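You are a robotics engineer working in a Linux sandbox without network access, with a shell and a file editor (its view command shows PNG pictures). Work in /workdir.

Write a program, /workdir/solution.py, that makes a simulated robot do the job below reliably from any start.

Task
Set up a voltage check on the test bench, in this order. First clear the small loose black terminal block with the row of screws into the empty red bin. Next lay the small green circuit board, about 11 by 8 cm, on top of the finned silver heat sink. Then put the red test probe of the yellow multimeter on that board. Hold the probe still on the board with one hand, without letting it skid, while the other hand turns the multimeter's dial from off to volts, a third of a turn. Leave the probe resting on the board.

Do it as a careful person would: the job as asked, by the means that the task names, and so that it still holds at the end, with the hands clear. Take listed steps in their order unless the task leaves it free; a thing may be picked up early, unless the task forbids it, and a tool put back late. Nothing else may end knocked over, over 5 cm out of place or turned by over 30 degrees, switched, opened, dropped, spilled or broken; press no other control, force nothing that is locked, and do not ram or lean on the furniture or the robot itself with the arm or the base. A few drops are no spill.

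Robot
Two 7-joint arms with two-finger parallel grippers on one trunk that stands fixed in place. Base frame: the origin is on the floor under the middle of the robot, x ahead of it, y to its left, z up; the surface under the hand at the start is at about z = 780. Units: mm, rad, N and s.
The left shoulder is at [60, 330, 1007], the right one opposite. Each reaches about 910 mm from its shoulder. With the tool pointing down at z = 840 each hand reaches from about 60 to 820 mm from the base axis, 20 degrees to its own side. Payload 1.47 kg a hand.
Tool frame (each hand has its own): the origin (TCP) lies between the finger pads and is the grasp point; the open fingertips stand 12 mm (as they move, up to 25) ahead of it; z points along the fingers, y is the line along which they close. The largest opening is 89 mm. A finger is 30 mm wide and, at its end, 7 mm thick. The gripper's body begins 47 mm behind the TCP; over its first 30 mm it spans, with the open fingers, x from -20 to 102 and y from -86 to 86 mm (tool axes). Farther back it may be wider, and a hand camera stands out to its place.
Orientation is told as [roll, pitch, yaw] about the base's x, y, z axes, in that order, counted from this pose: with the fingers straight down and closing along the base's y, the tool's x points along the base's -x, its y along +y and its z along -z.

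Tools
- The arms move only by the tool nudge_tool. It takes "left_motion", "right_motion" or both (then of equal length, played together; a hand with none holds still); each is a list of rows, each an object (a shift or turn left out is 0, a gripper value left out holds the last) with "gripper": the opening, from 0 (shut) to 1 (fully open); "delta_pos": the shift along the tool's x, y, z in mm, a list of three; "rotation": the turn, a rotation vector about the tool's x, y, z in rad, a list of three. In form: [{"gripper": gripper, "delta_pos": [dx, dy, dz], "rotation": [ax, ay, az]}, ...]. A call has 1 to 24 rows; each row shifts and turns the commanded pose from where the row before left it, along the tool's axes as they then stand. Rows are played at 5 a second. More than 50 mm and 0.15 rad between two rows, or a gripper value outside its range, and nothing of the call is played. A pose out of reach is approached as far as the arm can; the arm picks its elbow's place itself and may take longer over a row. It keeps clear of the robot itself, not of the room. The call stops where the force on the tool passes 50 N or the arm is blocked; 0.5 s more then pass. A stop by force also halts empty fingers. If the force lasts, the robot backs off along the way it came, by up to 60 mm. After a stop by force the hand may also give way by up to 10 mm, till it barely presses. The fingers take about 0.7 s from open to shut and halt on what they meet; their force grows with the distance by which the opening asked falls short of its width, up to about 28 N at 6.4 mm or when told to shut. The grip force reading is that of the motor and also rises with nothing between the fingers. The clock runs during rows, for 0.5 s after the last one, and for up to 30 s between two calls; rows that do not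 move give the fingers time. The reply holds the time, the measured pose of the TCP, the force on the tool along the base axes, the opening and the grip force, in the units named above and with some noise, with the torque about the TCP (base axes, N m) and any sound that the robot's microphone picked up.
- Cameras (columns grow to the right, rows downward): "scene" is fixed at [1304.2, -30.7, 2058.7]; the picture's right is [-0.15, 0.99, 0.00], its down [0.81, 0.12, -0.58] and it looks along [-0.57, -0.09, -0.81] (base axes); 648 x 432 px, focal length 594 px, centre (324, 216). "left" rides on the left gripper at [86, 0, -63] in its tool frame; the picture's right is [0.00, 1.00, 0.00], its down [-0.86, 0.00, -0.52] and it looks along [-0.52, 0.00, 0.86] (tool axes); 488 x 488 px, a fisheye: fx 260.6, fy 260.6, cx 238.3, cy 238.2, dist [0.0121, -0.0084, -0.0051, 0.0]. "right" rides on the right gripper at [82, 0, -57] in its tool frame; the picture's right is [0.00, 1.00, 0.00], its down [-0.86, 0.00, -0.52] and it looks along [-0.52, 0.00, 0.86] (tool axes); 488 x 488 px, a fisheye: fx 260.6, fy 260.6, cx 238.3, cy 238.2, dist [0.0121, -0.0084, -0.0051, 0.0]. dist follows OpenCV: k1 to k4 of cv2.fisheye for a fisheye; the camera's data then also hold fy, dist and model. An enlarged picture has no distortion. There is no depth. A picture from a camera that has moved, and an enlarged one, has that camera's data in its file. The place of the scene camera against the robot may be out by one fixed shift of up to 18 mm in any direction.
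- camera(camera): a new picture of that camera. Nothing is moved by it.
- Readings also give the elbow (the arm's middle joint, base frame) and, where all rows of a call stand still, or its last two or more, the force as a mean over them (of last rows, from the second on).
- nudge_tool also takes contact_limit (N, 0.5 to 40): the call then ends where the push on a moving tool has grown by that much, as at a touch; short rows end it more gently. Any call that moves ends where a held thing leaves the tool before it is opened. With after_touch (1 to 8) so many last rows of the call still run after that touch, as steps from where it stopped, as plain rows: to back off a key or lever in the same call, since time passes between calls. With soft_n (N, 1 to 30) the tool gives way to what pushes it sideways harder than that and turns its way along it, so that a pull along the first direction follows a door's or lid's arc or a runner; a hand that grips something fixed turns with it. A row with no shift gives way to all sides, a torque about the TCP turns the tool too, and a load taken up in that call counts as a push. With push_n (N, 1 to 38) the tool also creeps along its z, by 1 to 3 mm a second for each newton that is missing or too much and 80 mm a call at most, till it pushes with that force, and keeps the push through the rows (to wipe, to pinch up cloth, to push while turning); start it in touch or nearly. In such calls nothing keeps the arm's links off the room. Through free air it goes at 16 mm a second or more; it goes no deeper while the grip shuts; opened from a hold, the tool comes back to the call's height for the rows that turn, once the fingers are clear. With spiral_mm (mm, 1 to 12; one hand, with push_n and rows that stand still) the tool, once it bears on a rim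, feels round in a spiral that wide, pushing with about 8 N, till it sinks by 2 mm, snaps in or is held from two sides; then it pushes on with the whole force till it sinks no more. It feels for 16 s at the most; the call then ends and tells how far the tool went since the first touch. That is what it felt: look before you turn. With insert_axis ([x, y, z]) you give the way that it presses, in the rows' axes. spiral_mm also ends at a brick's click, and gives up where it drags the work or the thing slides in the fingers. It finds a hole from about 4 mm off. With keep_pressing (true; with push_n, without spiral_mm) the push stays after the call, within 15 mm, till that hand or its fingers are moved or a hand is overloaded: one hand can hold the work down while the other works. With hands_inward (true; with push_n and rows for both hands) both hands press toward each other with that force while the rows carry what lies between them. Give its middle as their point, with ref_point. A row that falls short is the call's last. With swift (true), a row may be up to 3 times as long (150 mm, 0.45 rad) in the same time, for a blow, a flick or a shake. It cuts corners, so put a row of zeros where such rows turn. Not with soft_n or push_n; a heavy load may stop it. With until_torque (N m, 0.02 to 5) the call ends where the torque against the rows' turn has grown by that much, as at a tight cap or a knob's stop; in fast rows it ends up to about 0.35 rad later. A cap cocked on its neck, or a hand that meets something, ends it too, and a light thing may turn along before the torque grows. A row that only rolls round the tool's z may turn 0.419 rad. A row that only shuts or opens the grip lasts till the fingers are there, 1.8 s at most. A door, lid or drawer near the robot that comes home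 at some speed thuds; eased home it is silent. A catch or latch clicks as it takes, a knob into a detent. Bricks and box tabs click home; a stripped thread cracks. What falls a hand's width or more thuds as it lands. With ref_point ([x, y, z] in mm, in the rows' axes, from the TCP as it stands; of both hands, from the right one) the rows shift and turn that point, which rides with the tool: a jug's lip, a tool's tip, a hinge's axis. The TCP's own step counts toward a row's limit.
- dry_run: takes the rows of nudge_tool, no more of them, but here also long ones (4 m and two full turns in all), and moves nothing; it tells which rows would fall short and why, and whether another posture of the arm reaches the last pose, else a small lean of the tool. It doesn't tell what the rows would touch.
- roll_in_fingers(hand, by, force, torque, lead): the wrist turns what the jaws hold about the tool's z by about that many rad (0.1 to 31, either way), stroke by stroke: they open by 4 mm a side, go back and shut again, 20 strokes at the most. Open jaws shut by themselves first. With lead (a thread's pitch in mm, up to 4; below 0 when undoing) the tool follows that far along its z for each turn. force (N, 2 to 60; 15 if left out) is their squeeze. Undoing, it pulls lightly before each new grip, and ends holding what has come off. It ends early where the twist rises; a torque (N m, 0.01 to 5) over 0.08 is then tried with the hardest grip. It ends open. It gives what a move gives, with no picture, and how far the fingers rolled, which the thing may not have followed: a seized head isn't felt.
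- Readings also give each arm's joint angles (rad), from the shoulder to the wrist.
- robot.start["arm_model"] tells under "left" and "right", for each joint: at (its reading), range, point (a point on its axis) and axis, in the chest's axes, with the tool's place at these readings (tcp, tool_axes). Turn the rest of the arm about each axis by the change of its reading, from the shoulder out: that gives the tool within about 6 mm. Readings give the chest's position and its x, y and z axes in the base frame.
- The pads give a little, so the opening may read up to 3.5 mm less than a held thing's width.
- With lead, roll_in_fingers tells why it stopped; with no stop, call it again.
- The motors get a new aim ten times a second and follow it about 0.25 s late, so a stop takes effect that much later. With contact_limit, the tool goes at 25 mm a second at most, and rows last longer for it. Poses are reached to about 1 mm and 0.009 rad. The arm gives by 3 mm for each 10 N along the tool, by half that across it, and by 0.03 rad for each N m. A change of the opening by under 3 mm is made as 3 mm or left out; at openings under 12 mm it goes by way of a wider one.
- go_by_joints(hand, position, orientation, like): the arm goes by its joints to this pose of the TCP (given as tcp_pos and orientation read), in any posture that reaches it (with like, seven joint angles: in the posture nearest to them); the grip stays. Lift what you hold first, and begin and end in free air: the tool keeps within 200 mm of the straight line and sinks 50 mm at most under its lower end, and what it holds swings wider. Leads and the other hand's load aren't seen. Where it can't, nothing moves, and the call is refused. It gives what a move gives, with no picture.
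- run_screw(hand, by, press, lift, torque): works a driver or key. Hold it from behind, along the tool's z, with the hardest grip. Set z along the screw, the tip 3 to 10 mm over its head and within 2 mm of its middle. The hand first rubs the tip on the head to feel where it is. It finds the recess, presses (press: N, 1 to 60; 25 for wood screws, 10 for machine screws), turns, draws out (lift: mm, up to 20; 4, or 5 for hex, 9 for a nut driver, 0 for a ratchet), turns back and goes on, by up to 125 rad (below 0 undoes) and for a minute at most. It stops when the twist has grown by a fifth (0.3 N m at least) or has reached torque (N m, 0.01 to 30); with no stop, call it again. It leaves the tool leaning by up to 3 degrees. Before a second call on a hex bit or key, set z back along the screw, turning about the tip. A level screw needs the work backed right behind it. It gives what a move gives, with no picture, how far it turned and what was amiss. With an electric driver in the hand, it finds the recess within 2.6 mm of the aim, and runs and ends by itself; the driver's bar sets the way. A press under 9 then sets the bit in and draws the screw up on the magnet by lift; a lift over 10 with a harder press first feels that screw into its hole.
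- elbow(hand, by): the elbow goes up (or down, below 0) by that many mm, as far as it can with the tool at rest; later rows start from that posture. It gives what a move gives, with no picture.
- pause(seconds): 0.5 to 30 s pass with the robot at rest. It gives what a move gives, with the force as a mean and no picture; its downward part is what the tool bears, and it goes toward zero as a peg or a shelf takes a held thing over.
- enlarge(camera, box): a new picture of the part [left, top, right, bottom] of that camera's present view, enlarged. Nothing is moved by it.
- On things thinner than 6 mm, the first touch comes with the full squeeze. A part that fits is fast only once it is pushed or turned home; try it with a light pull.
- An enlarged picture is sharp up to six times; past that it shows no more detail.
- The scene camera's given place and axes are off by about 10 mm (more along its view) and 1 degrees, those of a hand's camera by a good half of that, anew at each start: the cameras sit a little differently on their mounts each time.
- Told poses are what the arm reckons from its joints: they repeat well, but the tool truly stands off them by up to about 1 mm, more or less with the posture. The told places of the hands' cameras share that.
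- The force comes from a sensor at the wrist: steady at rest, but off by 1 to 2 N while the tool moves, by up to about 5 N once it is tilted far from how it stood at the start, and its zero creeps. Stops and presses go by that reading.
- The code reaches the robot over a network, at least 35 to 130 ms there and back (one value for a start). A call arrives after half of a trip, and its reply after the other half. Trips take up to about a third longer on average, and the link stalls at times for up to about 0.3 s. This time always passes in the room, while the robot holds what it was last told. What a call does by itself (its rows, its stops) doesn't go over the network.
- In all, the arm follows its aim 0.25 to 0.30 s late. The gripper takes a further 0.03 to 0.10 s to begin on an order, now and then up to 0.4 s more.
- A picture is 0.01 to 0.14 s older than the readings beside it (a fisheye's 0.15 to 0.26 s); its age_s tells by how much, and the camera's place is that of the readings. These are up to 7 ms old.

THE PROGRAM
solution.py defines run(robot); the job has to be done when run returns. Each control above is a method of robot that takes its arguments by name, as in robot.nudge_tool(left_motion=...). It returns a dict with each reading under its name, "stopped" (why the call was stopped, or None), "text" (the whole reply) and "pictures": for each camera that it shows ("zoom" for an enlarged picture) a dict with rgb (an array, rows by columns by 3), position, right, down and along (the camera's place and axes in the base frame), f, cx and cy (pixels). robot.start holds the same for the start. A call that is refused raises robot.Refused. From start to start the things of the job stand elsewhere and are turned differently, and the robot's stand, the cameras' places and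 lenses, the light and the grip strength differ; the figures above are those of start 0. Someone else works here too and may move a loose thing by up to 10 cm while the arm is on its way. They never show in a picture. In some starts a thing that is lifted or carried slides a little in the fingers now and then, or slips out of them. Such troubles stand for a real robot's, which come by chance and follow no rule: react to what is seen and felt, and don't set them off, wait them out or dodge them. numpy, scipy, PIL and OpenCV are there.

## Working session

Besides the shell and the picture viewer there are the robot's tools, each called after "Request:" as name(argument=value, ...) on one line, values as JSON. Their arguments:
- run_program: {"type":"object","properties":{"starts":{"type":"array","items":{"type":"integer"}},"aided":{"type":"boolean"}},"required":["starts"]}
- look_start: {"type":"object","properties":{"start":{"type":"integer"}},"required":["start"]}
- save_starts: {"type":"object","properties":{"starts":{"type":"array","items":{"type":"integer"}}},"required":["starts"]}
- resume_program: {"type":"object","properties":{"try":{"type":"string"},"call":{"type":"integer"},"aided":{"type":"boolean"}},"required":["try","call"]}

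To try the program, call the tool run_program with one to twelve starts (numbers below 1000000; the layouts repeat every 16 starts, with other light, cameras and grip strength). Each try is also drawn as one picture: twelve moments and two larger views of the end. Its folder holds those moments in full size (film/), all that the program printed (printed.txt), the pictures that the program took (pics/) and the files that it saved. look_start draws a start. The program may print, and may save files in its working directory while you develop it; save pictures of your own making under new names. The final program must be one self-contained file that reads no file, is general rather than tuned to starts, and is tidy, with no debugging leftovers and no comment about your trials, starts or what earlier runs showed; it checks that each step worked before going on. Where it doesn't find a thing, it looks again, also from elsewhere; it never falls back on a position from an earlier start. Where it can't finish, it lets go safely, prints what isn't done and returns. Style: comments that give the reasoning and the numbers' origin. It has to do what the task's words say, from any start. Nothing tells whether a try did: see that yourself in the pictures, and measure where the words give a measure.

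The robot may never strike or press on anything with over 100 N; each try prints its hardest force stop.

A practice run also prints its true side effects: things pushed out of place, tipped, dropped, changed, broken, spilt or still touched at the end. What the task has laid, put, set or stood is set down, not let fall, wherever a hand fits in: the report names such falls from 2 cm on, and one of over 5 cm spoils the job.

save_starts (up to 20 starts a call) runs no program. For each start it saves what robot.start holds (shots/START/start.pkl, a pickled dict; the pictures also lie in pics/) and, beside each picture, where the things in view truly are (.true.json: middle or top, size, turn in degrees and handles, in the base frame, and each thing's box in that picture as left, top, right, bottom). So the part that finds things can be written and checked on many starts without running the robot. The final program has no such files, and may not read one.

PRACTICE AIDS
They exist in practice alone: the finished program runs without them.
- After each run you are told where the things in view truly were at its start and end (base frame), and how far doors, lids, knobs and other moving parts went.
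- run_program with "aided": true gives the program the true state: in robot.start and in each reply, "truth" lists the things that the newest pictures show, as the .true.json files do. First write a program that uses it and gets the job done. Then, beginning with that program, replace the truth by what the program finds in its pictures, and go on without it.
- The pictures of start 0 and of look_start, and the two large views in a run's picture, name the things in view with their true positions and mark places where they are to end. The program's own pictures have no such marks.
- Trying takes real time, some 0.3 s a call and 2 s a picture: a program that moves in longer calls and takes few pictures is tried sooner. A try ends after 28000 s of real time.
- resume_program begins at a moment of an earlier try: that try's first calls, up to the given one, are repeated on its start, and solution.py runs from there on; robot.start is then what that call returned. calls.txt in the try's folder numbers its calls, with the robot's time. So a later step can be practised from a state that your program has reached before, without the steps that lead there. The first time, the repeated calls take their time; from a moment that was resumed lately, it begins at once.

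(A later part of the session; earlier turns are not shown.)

```bash
cd /workdir && cat src/d_things.py
```

```text
# ----------------------------------------------------------------------------- finding things

GREEN, RED, YELLOW, BLUE, PALE, DARK, LIGHT = range(7)


def colour_maps(rgb):
    """How much each pixel is of each colour class, 0 to 1. Hues are ratios and lightness is
    counted against the bench's own green, so exposure and colour cast hardly matter."""
    r, g, b = cv2.split(cv2.GaussianBlur(rgb.astype(np.float32), (0, 0), 0.8))
    top = np.maximum(np.maximum(r, g), b)
    over_red, over_blue = (g - r) / (top + 20), (g - b) / (top + 20)
    bench = (over_red > 0.2) & (over_blue > 0.1)
    light = top / (np.median(g[bench]) if bench.sum() > 500 else 120)
    green = ramp(over_red, 0.10, 0.26) * ramp(over_blue, 0.0, 0.08)
    red = ramp(over_red, -0.18, -0.42) * ramp(over_blue, 0.25, 0.15)
    return [green, red,
            ramp(over_blue, 0.14, 0.30) * ramp(over_red, 0.12, -0.04) * ramp(over_red, -0.55, -0.40),
            ramp(over_blue, -0.10, -0.28),
            ramp(np.maximum(np.abs(over_red), np.abs(over_blue)), 0.24, 0.09) * ramp(light, 0.55, 0.95),
            ramp(light, 0.95, 0.6) * (1 - green) * (1 - red),
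            ramp(np.log2(light + 0.01), -1.2, 1.0)]


@dataclass(frozen=True)
class Cue:
    """Points of a thing (x along it, z up from its foot) that show a colour, and points next
    to them that don't. Where the side walls have that colour too, `walls` gives each point's
    outward direction: seen from that side, the outline runs along the foot instead of the top.
    `strict` weighs the colour against the thing where it shows outside."""
    colour: int
    inside: np.ndarray
    outside: np.ndarray
    weight: float = 1.0
    walls: np.ndarray = None
    strict: float = 1.0


def rim(x, y, z, length, width, gap, count):
    """Points along a rectangle's sides, `gap` outside of them, with their outward directions."""
    along = np.linspace(-0.42, 0.42, count)
    across = np.linspace(-0.3, 0.3, max(1, round(count * width / length)) + 1)
    points = np.array([(t * length, side * (width / 2 + gap), 0, side) for side in (-1, 1) for t in along]
                      + [(side * (length / 2 + gap), t * width, side, 0) for side in (-1, 1) for t in across])
    return np.c_[points[:, :2] + (x, y), np.full(len(points), z)], points[:, 2:]


def patch(colour, x, y, z, length, width, gap, weight=1.0, count=6, solid=False, strict=1.0):
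    """A rectangle of one colour on a different ground; `solid` if its sides share the colour."""
    inside, outward = rim(x, y, z, length, width, -min(gap, 0.3 * width), count)
    return Cue(colour, inside, rim(x, y, z, length, width, gap, count)[0], weight, outward if solid else None, strict)


def stripe(colour, start, end, z, beside, weight):
    """A thin line of one colour along a thing's axis, with none of it `beside` mm to each side."""
    inside = np.array([(x, 0, z) for x in np.linspace(start, end, 4)] * 2)
    return Cue(colour, inside, inside + np.repeat([(0, beside, 0), (0, -beside, 0)], 4, axis=0), weight)


def swapped(cue):
    """The same outline where the colour is that of the ground."""
    return replace(cue, inside=cue.outside, outside=cue.inside)


# The looks of the things; all sizes are measured from the hand cameras' pictures.

def block_cues(gap):
    """Three brass plates in a black body."""
    plates = [patch(YELLOW, x, 0, 16.5, 15, 25, gap + 1, 0.5, 3) for x in (-22, 0, 22)]
    return plates + [patch(DARK, 0, 0, 23.5, 68, 27, gap, 1.5, solid=True)]


def upturned_block_cues(gap):
    """On its face, the block is just a black bar."""
    return [patch(DARK, 0, 0, 24, 68, 24, gap, solid=True, strict=1.5)]


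def toppled_block_cues(gap):
    """On its side it is a comb: only its back, 10 mm wide, is black throughout, and the plates show their edges."""
    body = patch(DARK, 0, 0, 30, 68, 24, gap, 1.5, solid=True)
    body.inside[:, 1] = np.maximum(body.inside[:, 1], 5)
    return [body] + [patch(YELLOW, x, -1, 28, 14, 4, min(gap, 3) + 1, 0.2, 3) for x in (-22, 0, 22)]


def board_cues(gap):
    """The board is green on green, so it is known by its parts: cans, relays and a white box."""
    cans = [patch(PALE, x, y, 20, 8, 8, gap, 0.5, 2) for x, y in ((-38, 21.5), (-19, -21), (19.5, 21.5), (39.5, 21.5))]
    relays = [patch(PALE, x, y, 15, 16, 7.5, gap, 1, 3) for x, y in ((-19, 0.5), (-19, 21), (0.5, -20.5))]
    return cans + relays + [patch(BLUE, 0, 21, 15, 15, 7, gap, 1.5, 3),
                            patch(YELLOW, 38.5, 0.5, 15, 14, 7, gap, 1.5, 3),
                            patch(PALE, 37, -25, 20, 29, 17, gap, 1.5, 4)]


def sink_cues(gap):
    """A pale slab on the green bench."""
    return [patch(PALE, 0, 0, 36, 110, 70, gap, 2, 8), swapped(patch(GREEN, 0, 0, 36, 110, 70, gap, 1, 8))]


def bin_cues(gap):
    """A red box whose front wall is cut down to 42 mm."""
    cue = patch(RED, 0, 0, 75, 240, 160, gap, 1, 12, solid=True)
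    for points in (cue.inside, cue.outside):
        points[cue.walls[:, 0] > 0, 2] = 42
    return [cue]


def probe_cues(gap):
    """Both edges have to show, or one edge of any wide red thing would pass for half a probe.
    Its x points to the metal tip, which is neither green nor red; the lead leaves the other end."""
    shoulders = np.array([(end, side, 0) for end in (-1, 1) for side in (-1, 1)])
    behind = np.array([(x, y, 6) for x in (-47, -51) for y in np.linspace(-5, 5, 5)])
    return [patch(RED, 0, 0, 7, 86, 13.5, gap, 1, 10, strict=2),
            Cue(RED, shoulders * (43 - gap, 4.5, 0) + (0, 0, 7), shoulders * (43 + gap, 4.5, 0) + (0, 0, 7), 0.25),
            Cue(RED, behind, behind * (-1, 1, 1), 0.12),
            *(swapped(stripe(colour, 50, 66, 7, 5, 0.05)) for colour in (GREEN, RED))]


def meter_cues(gap):
    """A dark face in a yellow case, with a light display and a black knob."""
    return [swapped(patch(YELLOW, 0, 0, 42, 159, 77, min(gap, 3), 2, 10)), patch(LIGHT, 52, 0, 42, 32, 63, gap),
            swapped(patch(LIGHT, DIAL_OFFSET, 0, 55, 36, 36, gap + 4, 0.5))]


@dataclass(frozen=True)
class Kind:
    """A kind of thing: its box, its looks, the least match that counts as found (about midway
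    between true and false likenesses), and after how many degrees it looks the same.
    Seen with other looks, it is still the same kind."""
    name: str
    size: tuple
    cues: object = field(default=None, compare=False)
    least: float = field(default=0.0, compare=False)
    period: int = field(default=360, compare=False)
    nose: float = 0.0  # what sticks out beyond the box, along its x
    tips: tuple = (0, 0)  # whether the hand has to follow its pitch, and its roll, when it leans
    leeway: float = 1.5  # how much wider than its box the jaws may find it

    @property
    def box(self):
        length, width, height = self.size
        return np.array([-length / 2, -width / 2, 0]), np.array([length / 2 + self.nose, width / 2, height])


BIN_WALL, BIN_FLOOR = 6.0, 4.0
DIAL_OFFSET = -15.0  # the dial's axis along the meter, whose x points to its display
BLOCK = Kind("terminal block", (70, 27, 24), block_cues, 0.3, 180, leeway=4.5)  # 30 wide, or 24 on its side
UPTURNED_BLOCK = replace(BLOCK, cues=upturned_block_cues, least=0.42)
TOPPLED_BLOCK = replace(BLOCK, cues=toppled_block_cues, least=0.48, period=360)
BIN = Kind("red bin", (240, 160, 75), bin_cues, 0.45)
BOARD = Kind("circuit board", (110, 75, 20), board_cues, 0.33, tips=(1, 1))
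SINK = Kind("heat sink", (110, 70, 36), sink_cues, 0.5, 180)
PROBE = Kind("red probe", (86, 13.5, 13.5), probe_cues, 0.4, nose=27, tips=(1, 0))
METER = Kind("multimeter", (180, 94, 42), meter_cues, 0.35)


@dataclass(frozen=True)
class Thing:
    """A thing as it lies: the middle of its foot, the heading of its x, its tilt, how well it matched
    its looks, what share of them the pictures showed, and points of its lead, if it has one."""
    kind: Kind
    foot: np.ndarray
    heading: float
    pitch: float = 0.0
    roll: float = 0.0
    match: float = 0.0
    seen: float = 0.0
    lead: np.ndarray = None

    @cached_property
    def axes(self):
        return rotation(self.heading, self.pitch, self.roll)

    @property
    def top(self):
        return round(self.foot[2] + np.max(self.kind.box * self.axes[2], 0).sum(), 2)

    @property
    def deck(self):
        """The height at which other things lie on it, or in it."""
        return self.foot[2] + BIN_FLOOR if self.kind is BIN else self.top

    @property
    def likeness(self):
        """The match of the part that was seen."""
        return self.match / max(self.seen, 0.01)

    def laid(self, level):
        """The same thing lying level at that height."""
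        return replace(self, foot=np.array([*self.foot[:2], level]), pitch=0.0, roll=0.0)

    def world(self, points):
        return self.foot + np.asarray(points, float) @ self.axes.T

    def local(self, points):
        return (points - self.foot) @ self.axes

    def covers(self, points, margin):
        """Which points lie over or under it, with its outline grown by `margin`."""
        low, high = self.kind.box
        flat = ((points - self.foot) @ rotation(self.heading))[..., :2]
        return ((flat > low[:2] - margin) & (flat < high[:2] + margin)).all(-1)


class Template:
    """A kind's cues as one weighted list of points. Edges are tested at several `gaps` (mm)
    at once, which makes the match peak at the true pose instead of being flat around it."""

    def __init__(self, kind, gaps):
        cues = [cue for gap in gaps for cue in kind.cues(gap)]
        counts = [len(cue.inside) for cue in cues]
        self.points = np.array([np.vstack([getattr(cue, side) for cue in cues]) for side in ("inside", "outside")])
        self.walls = np.vstack([np.zeros((len(cue.inside), 2)) if cue.walls is None else cue.walls for cue in cues])
        self.colour = np.repeat([cue.colour for cue in cues], counts)
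        self.strict = np.repeat([cue.strict for cue in cues], counts)
        self.weight = np.repeat([cue.weight / len(cue.inside) for cue in cues], counts)
        self.weight /= self.weight.sum()

    def rate(self, thing, views):
        """`thing` with its match: 1 for a perfect likeness, 0 for none or where no view shows it."""
        found, seen = 0, 0
        for view in views:
            eye = thing.local(view.pose()[0])
            points = self.points.copy()
            points[:, ((eye[:2] - points[0, :, :2]) * self.walls).sum(1) > 0, 2] = 0
            values = view.sample(view.colours, thing.world(points))
            shown = values[:, np.arange(len(self.colour)), self.colour]
            trust = values[..., -1].min(0) * (300 / np.linalg.norm(eye)) ** 3  # near views are sharper
            found, seen = found + trust * (shown[0] - self.strict * shown[1]), seen + trust
        weight = self.weight / np.maximum(seen, 0.1)
        return replace(thing, match=float(weight @ found), seen=float(weight @ seen))


def refine(thing, views, reach=6, fallen=False):
    """The best match within about `reach` mm of `thing`, first on wide edges and then on narrow ones.
    Height and tilt are fitted only for a `fallen` thing; that takes views from several sides."""
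    def posed(guess):
        return Thing(thing.kind, guess[:3], *guess[3:], lead=thing.lead)

    guess = np.array([*thing.foot, thing.heading, thing.pitch, thing.roll])
    turn = 120 / thing.kind.size[0]  # degrees that move its ends by 1 mm
    steps = np.array([1, 1, fallen, turn, *np.multiply(thing.kind.tips, 2 * turn * fallen)])
    for widest in (reach, 3):
        template = Template(thing.kind, np.linspace(0.2, 1, 4) * widest)
        guess = climb(lambda g: template.rate(posed(g), views).match, guess, steps * widest / 2)
    return Template(thing.kind, [3]).rate(posed(guess), views)


def best_first(things):
    return sorted(things, key=lambda thing: -thing.match)


def search(kind, views, grid, level):
    """The best few places in `grid` for a thing of this kind that stands at height `level`.

    The views are laid flat at the thing's height and its template is slid over them. That
    smears a tall thing by about a fifth of its height, so its edges start that wide.
    """
    smear = max(4, kind.size[2] / 5)
    template = Template(kind, [smear])
    plane = grid.at(level + np.average(template.points[0, :, 2], weights=template.weight))
    found, seen = 0, 0
    for view in views:
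        values = view.sample(view.colours, plane)
        trust = values[..., -1:] * (300 / np.linalg.norm(plane - view.pose()[0], axis=-1, keepdims=True)) ** 3
        found, seen = found + trust * values, seen + trust
    colours = cv2.GaussianBlur((found / np.maximum(seen, 0.1)).astype(np.float32), (0, 0), smear / grid.step / 2)
    half = int(np.linalg.norm(template.points[..., :2], axis=-1).max() / grid.step) + 2
    headings = np.arange(0, kind.period, min(10, np.degrees(2 * smear / grid.step / half)))
    scores = np.zeros((len(headings), *grid.shape), np.float32)
    for score, heading in zip(scores, headings):
        turned = template.points @ rotation(heading).T
        cells = (turned[..., :2] / grid.step).round().astype(int) + half
        for colour in set(template.colour):
            kernel, own = np.zeros((2 * half + 1,) * 2, np.float32), template.colour == colour
            for side, weight in enumerate((template.weight, -template.weight * template.strict)):
                np.add.at(kernel, tuple(cells[side, own].T), weight[own])
            layer = np.ascontiguousarray(colours[..., colour])
            score += cv2.filter2D(layer, -1, kernel, borderType=cv2.BORDER_CONSTANT)
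    best, things = scores.max(0), []
    for _ in range(3):
        cell = np.unravel_index(best.argmax(), best.shape)
        foot, heading = np.array([*grid.place(cell), level]), headings[scores[:, cell[0], cell[1]].argmax()]
        ends = [refine(Thing(kind, foot, heading + turn), views, 1.5 * smear) for turn in range(0, kind.period, 180)]
        things.append(best_first(ends)[0])
        best[np.linalg.norm(grid.xy - foot[:2], axis=-1) < 0.4 * kind.size[0]] = -np.inf
    return best_first(things)


def search_fallen(kind, views, grid):
    """The best match for a thing that may lie on others or lean against them. Its middle can
    be as high as the board on the sink (56 mm), and it leans by up to some 35 degrees."""
    rough = best_first(thing for rise in range(0, 57, 14) for thing in search(kind, views, grid, BENCH + rise))[:5]
    tilts = {tuple(np.multiply(kind.tips, tilt)) for tilt in product((-20, 0, 20), repeat=2)}
    template = Template(kind, [3, 6])
    guesses = [template.rate(replace(thing, pitch=pitch, roll=roll), views) for thing in rough for pitch, roll in tilts]
    return best_first(refine(guess, views, 8, fallen=True) for guess in best_first(guesses)[:6])[0]


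def bare_share(probe, view):
    """The share of the probe's length at which green ground shows instead, with no red as wide as its body
    to either side. Unlike a match, this isn't upset by a close view or by things in front of it."""
    colours = view.sample(view.colours, probe.world(Grid((-40, -16), (41, 17), 2).at(9)))
    ground = colours[..., GREEN] * colours[..., -1] * (colours[..., LIGHT] > 0.1)  # black things mirror a dark green
    body = ndimage.minimum_filter1d(colours[..., RED], 5).max(1)
    return np.mean(ground[:, 6:11].mean(1) * (1 - body))


def lead_near(probe, view, red_bin, radius):
    """Points of the red lead, 1.5 mm apart, that near to the probe's middle."""
    points = Grid(probe.foot[:2] - radius, probe.foot[:2] + radius, 1.5).at(probe.foot[2] + 5)
    red = view.colours[..., RED] * view.clear * view.beside(red_bin) * view.beside(probe, 2)
    return points[view.sample(red, points) > 0.5]
```

```bash
cd /workdir && cat src/e_clutter.py src/f_arm.py
```

```text
# ----------------------------------------------------------------------------- what is in the way

AREA = Grid((270, -840), (990, 510), 3)  # all that the hands can reach, and a hand's width more


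class Clutter:
    """What else stands on the bench, found by carving a lattice of points: where a picture
    shows bare bench, the whole ray to it is empty. A point that was never cleared is solid
    once enough pictures showed something there that no known thing accounts for."""
    LAYER, LAYERS = 6, 25  # up to 150 mm, which the hands stay above when they travel

    def __init__(self, views):
        green = np.max([view.sample(view.colours[..., GREEN] * view.clear, AREA.at(BENCH)) for view in views], 0)
        self.front_edge = AREA.xy[np.argmax(green.mean(1) > 0.3), 0, 0]
        points = np.vstack([AREA.at(BENCH + (k + 0.5) * self.LAYER).reshape(-1, 3) for k in range(self.LAYERS)])
        self.points = points[points[:, 0] > self.front_edge]
        self.sightings = np.zeros(len(self.points), np.int8)

    def carve(self, view, things):
        # One pixel of margin, and near rays only, so that small camera errors don't eat thin things.
        bare, red = (cv2.erode(view.colours[..., colour] * view.clear, np.ones((3, 3))) for colour in (GREEN, RED))
        strange = np.prod([view.beside(thing) for thing in things] + [view.clear, 1 - view.colours[..., GREEN]], axis=0)
        eye = view.pose()[0]
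        near = np.flatnonzero(np.linalg.norm(self.points - eye.astype(np.float32), axis=1) < 560)
        points = self.points[near]
        bare, red, strange = view.sample(np.dstack([bare, red, strange]), points).T > 0.8
        # A ray that passes the bench's front edge shows the floor, which is nothing strange.
        landing = eye[0] + (points[:, 0] - eye[0]) * (eye[2] - BENCH) / np.maximum(eye[2] - points[:, 2], 1)
        self.sightings[near] += strange & (landing > self.front_edge + 10)
        empty = near[bare | (red & (points[:, 2] > BENCH + BIN.size[2]))]  # no red thing tops the bin
        self.points, self.sightings = np.delete(self.points, empty, 0), np.delete(self.sightings, empty)

    def relief(self, things):
        """The heights of all that is solid, with these known things put in as their boxes."""
        # The higher a point, the likelier it is that rays to unrelated things cross there.
        points = self.points[self.sightings > np.digitize(self.points[:, 2] - BENCH, [12, 70])]
        solid = np.zeros((*AREA.shape, self.LAYERS), bool)
        solid[(*AREA.cell(points).round().astype(int).T, ((points[:, 2] - BENCH) / self.LAYER).astype(int))] = True
        # Such crossings are specks that hang in the air; real things are large or stand on the bench.
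        lumps, _ = ndimage.label(solid)
        real = np.bincount(lumps.ravel()) > 800
        real[lumps[..., 0]] = True
        heights = ((solid & real[lumps]) * np.arange(1, self.LAYERS + 1)).max(-1) * np.float32(self.LAYER)
        # What is low and under 12 mm wide is a lead: it gives way, so it counts as one layer only.
        leads = (heights <= 30) & (ndimage.grey_opening(heights, 4) < heights)
        heights[leads] = np.maximum(ndimage.grey_opening(heights, 4), self.LAYER)[leads]
        for thing in things:
            inside = thing.covers(AREA.at(0), 0)
            if thing.kind is BIN:
                inside &= ~thing.covers(AREA.at(0), -BIN_WALL)
            heights[inside] = np.maximum(heights[inside], thing.top - BENCH)
        return Relief(heights.astype(np.float32))


class Relief:
    """A height map, grown by several margins, that tells how crowded a place is. Since it has
    no overhangs, whatever fits at a place can also go straight up from there."""
    PRICES = {0: 8.0, 3: 3.0, 6: 1.5, 12: 0.7, 21: 0.2}  # margin: cost of cutting well into it

    def __init__(self, heights):
        layers = []
        for margin in self.PRICES:
            size = 2 * round(margin / AREA.step) + 1
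            grown = cv2.dilate(heights, cv2.getStructuringElement(cv2.MORPH_ELLIPSE, (size, size)))
            layers.append(BENCH + grown + margin / 2 * (grown > Clutter.LAYER))  # leads give way and need no headroom
        self.grown = np.dstack(layers)

    def depths(self, points):
        """Per margin, how far the deepest of the points lies under the map."""
        cells = np.clip(AREA.cell(points).round().astype(int), 0, np.subtract(AREA.shape, 1))
        return (self.grown[cells[:, 0], cells[:, 1]] - points[:, 2:]).max(0)

    def crowding(self, points):
        """A cut of 15 mm may be the map's own error; beyond that, a collision gets ever surer."""
        depths = self.depths(points)
        return float(ramp(depths, 0, 15) @ list(self.PRICES.values()) + max(0, depths[0] - 15) / 4)


# ----------------------------------------------------------------------------- moving an arm

STILL = {"delta_pos": [0, 0, 0]}  # a row that doesn't move
FINGERS_DOWN = np.diag([-1.0, 1.0, -1.0])  # the tool's axes at zero roll, pitch and yaw


class Setback(Exception):
    """A step went wrong; it may be tried again."""


@dataclass(frozen=True)
class Pose:
    """A pose of the TCP. `lean` tips the fingers toward the side of the camera, which raises
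    the camera and draws the wrist back the other way; `roll` tips the closing line."""
    place: np.ndarray
    yaw: float
    lean: float = 0.0
    roll: float = 0.0

    @cached_property
    def axes(self):
        return rotation(self.yaw, self.lean, self.roll) @ FINGERS_DOWN

    def moved(self, shift):
        return replace(self, place=self.place + shift)

    def at_height(self, z):
        return self.moved((z - self.place[2]) * UP)

    def hand(self, opening):
        return self.place + hand_surface(opening) @ self.axes.T


class Arm:
    """One arm with its hand and camera. Each move starts from the measured pose, so errors don't add up."""

    def __init__(self, robot, hand):
        self.robot, self.hand, self.reply = robot, hand, robot.start
        self.side = 1 if hand == "left" else -1
        self.price = 1.0 if hand == "left" else 0.0  # the right hand is on the side of the bin and the sink
        self.shoulder = np.array([60.0, 330.0 * self.side, 1007.0])
        self.home = Pose(np.array([460.0, 350.0 if hand == "left" else -480.0, 1060.0]), 60 * self.side)
        self.mount, self.calibrated = np.zeros(6), False
        self.last_view = None
        self.grip = None  # how it holds its load, while it has one

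    def read(self, name):
        return np.array(self.reply[f"{self.hand}_{name}"], float)

    @property
    def pose(self):
        return Pose(self.read("tcp_pos"), *np.degrees(self.read("orientation"))[::-1])

    @property
    def opening(self):
        return float(self.read("opening"))

    def bearing(self, pose):
        x, y, _ = pose.place - self.shoulder
        return np.degrees(np.arctan2(y, x))

    def twist(self, pose):
        """The yaw counted outward from the arm's own plane. The last joint allows 5 to 355
        with the elbow up, and some 30 less as the elbow swings out."""
        return self.side * (pose.yaw - self.bearing(pose)) % 360

    def yaw_change(self, start, goal):
        """The turn between two poses, the way round that the last joint allows."""
        return self.side * (self.twist(goal) - self.twist(start)) + self.bearing(goal) - self.bearing(start)

    def strain(self, pose):
        """The cost of coming near the arm's limits, endless beyond them. By the arm model the
        wrist lies 247 mm behind the TCP and 76 mm off its axis, and gets 649 mm from the shoulder."""
        way = pose.place - 247 * pose.axes[:, 2] - self.shoulder
        along = way @ pose.axes[:, 2]
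        stretch = np.hypot(np.sqrt(way @ way - along ** 2) - 76, along)
        off_middle = abs(self.twist(pose) - 175)
        if stretch > 640 or off_middle > 150:
            return np.inf
        return 1.5 * ramp(stretch, 605, 640) + 0.5 * ramp(off_middle, 125, 150)

    def overlooking(self, place, twist):
        """A high pose within reach from which the camera looks down on `place`."""
        pose = Pose(np.array([place[0], place[1], 1010.0]), 0, 15)
        pose = replace(pose, yaw=self.bearing(pose) + self.side * np.clip(twist, 50, 280))
        while self.strain(pose) > 1 and np.linalg.norm(pose.place - self.shoulder) > 500:
            pose = pose.moved(-10 * direction(self.bearing(pose)))
        return pose

    def shape(self, pose, opening):
        """Points on the hand and its load."""
        return np.vstack([pose.hand(opening)] + ([outline(self.grip.load(pose))] if self.grip else []))

    def between(self, start, goal, step, swing=8):
        """Poses on the straight way to `goal`, at most `step` mm and `swing` degrees apart."""
        shift = goal.place - start.place
        turn = np.array([self.yaw_change(start, goal), goal.lean - start.lean, goal.roll - start.roll])
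        count = max(1, int(np.ceil(max(np.linalg.norm(shift) / step, np.linalg.norm(turn) / swing))))
        return [Pose(start.place + t * shift, *(t * turn + (start.yaw, start.lean, start.roll)))
                for t in np.arange(1, count + 1) / count]

    def rows(self, goals, step, swing=8):
        rows, last = [], self.pose
        for goal in goals:
            for pose in self.between(last, goal, step, swing):
                rows.append({"delta_pos": ((pose.place - last.place) @ last.axes).tolist(),
                             "rotation": Rotation.from_matrix(last.axes.T @ pose.axes).as_rotvec().tolist()})
                last = pose
        return rows

    def play(self, rows, **options):
        """Plays rows in calls of 24; tells why it stopped, if it did."""
        for first in range(0, len(rows), 24):
            self.reply = self.robot.nudge_tool(**{f"{self.hand}_motion": rows[first:first + 24]}, **options)
            if "left the tool" in (self.reply["stopped"] or ""):
                raise Setback(f"something slipped from the {self.hand} hand")
            if self.reply["stopped"]:
                return self.reply["stopped"]
        return None

    def can_reach(self, *goals):
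        reply = self.robot.dry_run(**{f"{self.hand}_motion": self.rows(goals, 250, 60)[:24]})
        return "fall short" not in reply["text"]

    def go(self, *goals, opening=None, step=45):
        """Moves through free air; a last still row lets the lagging arm settle."""
        rows = self.rows(goals, step) + [STILL]
        if opening is not None:
            rows[0]["gripper"] = opening / FULL_OPENING
        stopped = self.play(rows)
        if not stopped and np.linalg.norm(self.pose.place - goals[-1].place) > 2.5:
            stopped = self.play(self.rows(goals[-1:], step) + [STILL])
        if stopped or np.linalg.norm(self.pose.place - goals[-1].place) > 8:
            raise Setback(f"the {self.hand} arm didn't get where it should ({stopped or 'out of reach'})")

    def feel(self, goal, step, force=4):
        """Moves slowly till that force is met, and tells whether it was. 4 N are twice the moving sensor's error."""
        return bool(self.play(self.rows([goal], step), contact_limit=force))

    def set_fingers(self, opening):
        self.play([{"gripper": opening / FULL_OPENING}, STILL, STILL])

    def unfold(self):
        """Takes the arm home with its elbow up, where all joints are far from their ends."""
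        try:
            self.reply = self.robot.go_by_joints(hand=self.hand, position=self.home.place.tolist(),
                                                 orientation=[0, 0, np.radians(self.home.yaw)],
                                                 like=[0, -0.2, 0, 1.9, 0, 1.5, -2.1])
        except self.robot.Refused:
            self.go(self.home)

    def park(self):
        """Up and home. The elbow drifts outward as the arm works; from there a long reach
        would run the shoulder's first joint to its end, so it is put back."""
        if np.linalg.norm(self.pose.place - self.home.place) > 10:
            self.go(self.pose.at_height(max(self.pose.place[2], 1000)), self.home)
            if abs(self.read("joint angles")[2]) > 0.5:
                self.unfold()

    def view(self, picture):
        pose = self.pose
        return View(picture, self.mount, pose.place, pose.axes, self.opening, self.grip and self.grip.load(pose))

    def look(self):
        self.last_view = self.view(self.robot.camera(camera=self.hand)["pictures"][self.hand])
        return self.last_view

    def look_closely(self, point):
        """An enlarged picture of 100 px around a point of the last one; it is sharp up to six times."""
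        view = self.last_view
        column, row = np.clip(view.project(point), 50, min(view.rgb.shape[:2]) - 50).astype(int).tolist()
        box = [column - 50, row - 50, column + 50, row + 50]
        return self.view(self.robot.enlarge(camera=self.hand, box=box)["pictures"]["zoom"])
```

```bash
cd /workdir && cat src/g_plan.py
```

```text
# ----------------------------------------------------------------------------- choosing grips and places

# All choices are made by adding up costs on one scale: about 1 is a slight drawback, such as
# 25 degrees of lean, and from about 6 on the hand is likely to touch something.

PAD = 30.0  # a finger's width
LEAD_ORIGIN = (-200, -100, 0)  # in the meter's frame: about where the lead from its sockets comes back onto the bench


@dataclass(frozen=True)
class Grip:
    """A way to hold a kind of thing: the hand's yaw against its heading, the hand's lean, how
    far from its middle the pads sit, and the room that the open jaws leave it. With a `skew`
    the hand comes down askew, to fit a tight place, and the jaws swing the thing into line.
    With `slack` it follows a leaning thing's roll only part way, to keep the wrist in reach.
    It is `raised` where the fingers can't get all the way down."""
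    kind: Kind
    turn: float
    lean: float = 0.0
    shift: float = 0.0
    spare: float = 22.0
    skew: float = 0.0
    slack: float = 0.0
    raised: float = 0.0

    @property
    def width(self):
        return self.kind.size[0 if self.turn % 180 == 90 else 1]

    @property
    def span(self):
        """How much of the opening the thing takes up before the jaws shut."""
        skew = np.radians(abs(self.skew))
        return self.width / np.cos(skew) + PAD * np.tan(skew)

    @property
    def opening(self):
        return min(FULL_OPENING, round(self.span + self.spare))

    @property
    def release(self):
        """The opening that lets the thing go; by then it lies in line."""
        return replace(self, skew=0).opening

    @property
    def price(self):
        """Upright, square, central grips with room to spare hold best."""
        return (abs(self.lean) / 25 + abs(self.skew) / 15 + self.slack / 10 + abs(self.shift) / 35
                + (22 - self.opening + self.span) / 15)

    @property
    def sole(self):
        """The fingers' height above the thing's foot; less on a thin thing, to get past its widest part."""
        return min(4, self.kind.size[2] / 4)

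    @property
    def sag(self):
        """How much lower the thing may come to hang and still be held. It can slide to the pads' ends,
        and it tips the more, the less it is balanced on them; the probe's lead pulls it right down."""
        reach = np.abs(np.dot(self.kind.box, direction(self.turn)) - self.shift).max()
        tip = 90 if self.kind is PROBE else min(90, 10 + abs(self.lean) + 2 * abs(self.shift))
        return self.kind.size[2] - self.sole + min(65, reach * np.sin(np.radians(tip)))

    @property
    def pads(self):
        """The point between the pads, in the thing's frame."""
        return self.shift * direction(self.turn) + self.kind.size[2] / 2 * UP

    @cached_property
    def contact(self):
        """Where the pads' touch begins and ends at half the thing's height, counted from the
        TCP the way that the fingers lean. Leaning pads reach down with one corner only."""
        lean, depth = np.radians(abs(self.lean)), self.kind.size[2] / 2 - self.sole
        first = tip_ahead(self.width) * np.sin(lean) - PAD / 2 * np.cos(lean) - depth * np.tan(lean)
        return first, first + min(PAD / np.cos(lean), 2 * depth / max(np.sin(2 * lean), 1e-9))

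    @property
    def overlap(self):
        """How much of the pads' touch lies on the thing."""
        touch = np.ptp(self.contact)
        return min(touch, touch / 2 + self.kind.size[1 if self.turn % 180 == 90 else 0] / 2 - abs(self.shift))

    @cached_property
    def offset(self):
        """The TCP in the thing's frame."""
        lean = np.radians(abs(self.lean))
        height = self.sole + self.raised + tip_ahead(self.width) * np.cos(lean) + PAD / 2 * np.sin(lean)
        return (self.shift + np.sign(self.lean) * np.mean(self.contact)) * direction(self.turn) + height * UP

    @cached_property
    def axes(self):
        """The hand's turn against the thing."""
        return rotation(self.turn, self.lean)

    def pose(self, thing):
        """The hand's pose while it holds `thing`."""
        return Pose(thing.world(self.offset), *angles(thing.axes @ self.axes))

    def load(self, pose):
        """Where the thing is while the hand holds it at `pose`."""
        axes = pose.axes @ FINGERS_DOWN @ self.axes.T
        return Thing(self.kind, pose.place - axes @ self.offset, *angles(axes))

    def taking(self, thing):
        """The hand's pose to take `thing`, which will swing about the pads by the skew."""
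        axes = thing.axes @ rotation(self.skew, 0, -np.clip(thing.roll, -self.slack, self.slack))
        return self.pose(Thing(self.kind, thing.world(self.pads) - axes @ self.pads, *angles(axes)))

    def tangle(self, thing):
        """The cost of getting the thing's lead between the jaws, or less so under a finger.
        A pinched lead springs out and flicks the thing along, and one that passes between
        the fingers winds round them. Beyond the thing's ends it has room."""
        if thing.lead is None:
            return 0.0
        pads = replace(thing, foot=thing.world(self.pads))
        harm = np.where(np.abs(thing.local(thing.lead)[:, 0]) < self.kind.size[0] / 2 + 2, 0.25, 0.02)
        costs = []
        for skew in {0, self.skew}:
            along, across, _ = np.abs(replace(pads, heading=thing.heading + skew).local(thing.lead)).T
            at_pads = ramp(along, PAD / 2 + 6, PAD / 2 - 2) * ramp(across, self.opening / 2 + 12, self.width / 2 + 5)
            costs.append(harm @ at_pads)
        return min(8.0, max(costs))

    def holds(self, opening):
        """The pads give, so the reading may be 3.5 mm short; a little more for noise."""
        return abs(opening - self.width) < 5

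    def holds_alone(self, opening):
        """A reading over the width means that something else is pinched too. Slack adds 1 mm for each 6 degrees."""
        return self.holds(opening) and opening < self.width + self.kind.leeway + self.slack / 6


@cache
def grips(kind):
    """All grips that leave 5 mm a side and get a fair part of the pads on the thing, cheapest first."""
    turns, leans = (0, 90, 180, 270), (-20, -10, 0, 10, 17, 24, 30, 36)
    shifts = (0, -12, 12, -24, 24, -34, 34, -43, 43, -48, 48)
    spares, skews, slacks = (22, 12), (0, -15, 15, -30, 30), {0, 15 * kind.tips[1]}
    every = [Grip(kind, *choice) for choice in product(turns, leans, shifts, spares, skews, slacks)]
    fit = [grip for grip in every if grip.opening - grip.span >= 10 and grip.overlap >= min(kind.size[2] * 0.6, 20)]
    return sorted(fit, key=lambda grip: grip.price)


def outline(thing):
    return thing.world(box_surface(*thing.kind.box, 8))


@dataclass(frozen=True)
class Plan:
    cost: float
    arm: Arm
    grip: Grip
    goal: Thing


def hand_cost(arm, pose, opening, relief):
    """The cost of having the hand at a pose, and of looking down at that place from above."""
    strain = max(arm.strain(pose), arm.strain(pose.moved(90 * UP)))
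    return strain if np.isinf(strain) else strain + relief.crowding(pose.hand(opening))


def roomiest(goals, relief):
    """The best 200 goals once the room for the thing itself is priced in.
    A goal is a pair of a price and the thing as it would lie there."""
    goals = [(price + relief.crowding(outline(goal) + 12 * UP), goal) for price, goal in goals]
    return sorted(goals, key=lambda pair: pair[0])[:200]


def rank_goals(arm, grip, start, goals, relief):
    """Plans for setting a thing down that is held with the hand at `start`, cheapest first."""
    plans = []
    for price, goal in goals:
        end = grip.pose(goal)
        cost = price + hand_cost(arm, end, grip.release, relief) + abs(arm.yaw_change(start, end)) / 250
        plans.append(Plan(cost, arm, grip, goal))
    return sorted(plans, key=lambda plan: plan.cost)


def best_picks(arms, thing, relief, failed=()):
    """Cost, arm and grip of the 40 cheapest ways to take `thing`.
    Grips cost extra near the `failed` poses, at which the hand didn't get hold."""
    picks, least = [], np.inf
    for grip, arm in product(grips(thing.kind), arms):
        if grip.price > least + 4:
            break
        pose = grip.taking(thing)
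        cost = arm.price + grip.price + grip.tangle(thing) + hand_cost(arm, pose, grip.opening, relief)
        cost += sum(2 * ramp(np.linalg.norm(old.place - pose.place), PAD, 0) for old in failed
                    if abs(wrap(old.yaw - pose.yaw, 180)) < 10)
        picks.append((cost, arm, grip))
        least = min(least, cost)
    return sorted(picks, key=lambda pick: pick[0])[:40]


def best_plans(arms, thing, goals, relief, failed):
    """The ten cheapest ways to take `thing` and set it down at one of the goals."""
    goals, plans = roomiest(goals, relief), []
    for cost, arm, grip in best_picks(arms, thing, relief, failed):
        if cost >= min((plan.cost for plan in plans), default=np.inf) + 1:
            break
        start = grip.taking(thing)
        for plan in rank_goals(arm, grip, start, goals, relief)[:2]:
            # A goal's heading also tells the way round to it; the other way would wind a lead about the fingers.
            wound = abs(arm.yaw_change(start, grip.pose(plan.goal)) - plan.goal.heading + thing.heading) > 180
            plans.append(replace(plan, cost=cost + plan.cost + 3 * (wound and thing.kind is PROBE)))
    return sorted((plan for plan in plans if np.isfinite(plan.cost)), key=lambda plan: plan.cost)[:10]


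def best_drag(arm, thing, relief, front_edge):
    """Cost, first pose and shift for drawing a thing by its top, with shut fingers, to where they have
    room beside it. It may graze what it touches now. The probe would roll, so it goes lengthwise only."""
    low, high = thing.kind.box
    core = thing.world(box_surface(low + (4, 4, 8), high - (4, 4, 0), 8))
    poses = [Pose(thing.world((x, 0, high[2])) + tip_ahead(0) * UP, thing.heading + turn)
             for x, turn in product((0, -25, 25), range(0, 360, 90))]
    start = min(poses, key=lambda pose: hand_cost(arm, pose, 0, relief))

    def cost(shift):
        end = replace(thing, foot=thing.foot + shift)
        if end.foot[0] < front_edge + 50 or any(relief.depths(core + t * shift)[0] > 0 for t in np.linspace(0.2, 1, 9)):
            return np.inf
        room = min(grip.price + hand_cost(arm, grip.pose(end), grip.opening, relief) for grip in grips(thing.kind)[:12])
        brushing = max(hand_cost(arm, start.moved(t * shift), 0, relief) for t in np.linspace(0, 1, 5))
        return room + brushing + np.linalg.norm(shift) / 50

    turns = range(0, 360, 180 if thing.kind is PROBE else 15)
    shift = min((way * direction(thing.heading + turn) for way in range(20, 121, 20) for turn in turns), key=cost)
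    return cost(shift), start, shift


def best_pull(arm, probe, lead, relief, front_edge):
    """The same for drawing the probe out from under something by its lead, with the fingertips laid across that.
    The nearer to the probe they press, the less slack there is to take up."""
    pulls = [(np.inf, None, None)]
    for point in lead[::4]:
        x, y, _ = point - probe.foot
        heading = np.degrees(np.arctan2(y, x))
        shift = probe.kind.size[0] * direction(heading)
        if point[0] + min(shift[0], 0) < front_edge + 20 or probe.covers(point, 12):
            continue
        for turn in range(0, 360, 90):
            start = Pose(point + tip_ahead(0) * UP, heading + turn)
            brushing = max(hand_cost(arm, start.moved(t * shift + 2 * UP), 0, relief) for t in np.linspace(0, 1, 5))
            pulls.append((brushing + np.hypot(x, y) / 40 + (turn % 180 == 0), start, shift))
    return min(pulls, key=lambda pull: pull[0])


def in_bin(things):
    """Places for the block on the bin's floor, the nearer its middle the better."""
    home = things[BIN]
    return [(np.hypot(x / 2, y) / 40, Thing(BLOCK, home.world((x, y, BIN_FLOOR)), home.heading + turn))
            for x, y, turn in product((-50, -25, 0, 25, 50), (-30, -15, 0, 15, 30), range(0, 360, 30))]


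def on_sink(things):
    """Places for the board: centred on the sink, and better along it than across."""
    sink = things[SINK]
    return [(turn % 180 / 45, Thing(BOARD, sink.world((0, 0, SINK.size[2])), sink.heading + turn))
            for turn in range(0, 360, 90)]


def on_board(things):
    """Places for the probe, centred on the board. Its lead comes up over the bench's edge from
    the meter's side; with its rear end pointing there, the lead's pull can't roll or swing it."""
    board = things[BOARD]
    middle = board.world((0, 0, BOARD.size[2]))
    trailing = trailing_heading(things, middle)
    return [(abs(turn) / 200, Thing(PROBE, middle - PROBE.nose / 4 * direction(trailing + turn), trailing + turn))
            for turn in range(-120, 121, 15)]


def trailing_heading(things, place):
    """The heading at which the probe would trail its lead at that place. It is counted on from
    the present one so that the rear end swings toward the side where the lead now runs."""
    probe = things[PROBE]
    ways = [place - things[METER].world(LEAD_ORIGIN)]
    if probe.lead is not None and len(probe.lead):
        back = probe.world((-PROBE.size[0] / 2, 0, 0)) - probe.lead
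        ways.insert(0, back[np.linalg.norm(back, axis=1).argmax()])
    heading = probe.heading
    for x, y, _ in ways:
        heading += wrap(np.degrees(np.arctan2(y, x)) - heading)
    return heading


def on_bench(things, kind, front_edge):
    """Places on the bare bench that the right hand reaches upright, the thing's length or more behind the edge."""
    nearest = front_edge + kind.size[0] + kind.nose
    places = [np.array([x, y, BENCH]) for x, y in product(np.arange(nearest, 700, 40), range(-480, 40, 40))]
    if kind is PROBE:
        return [(abs(turn) / 200, Thing(kind, place, trailing_heading(things, place) + turn))
                for place, turn in product(places, range(-60, 61, 30))]
    return [(0.0, Thing(kind, place, heading)) for place, heading in product(places, range(0, 360, 60))]
```

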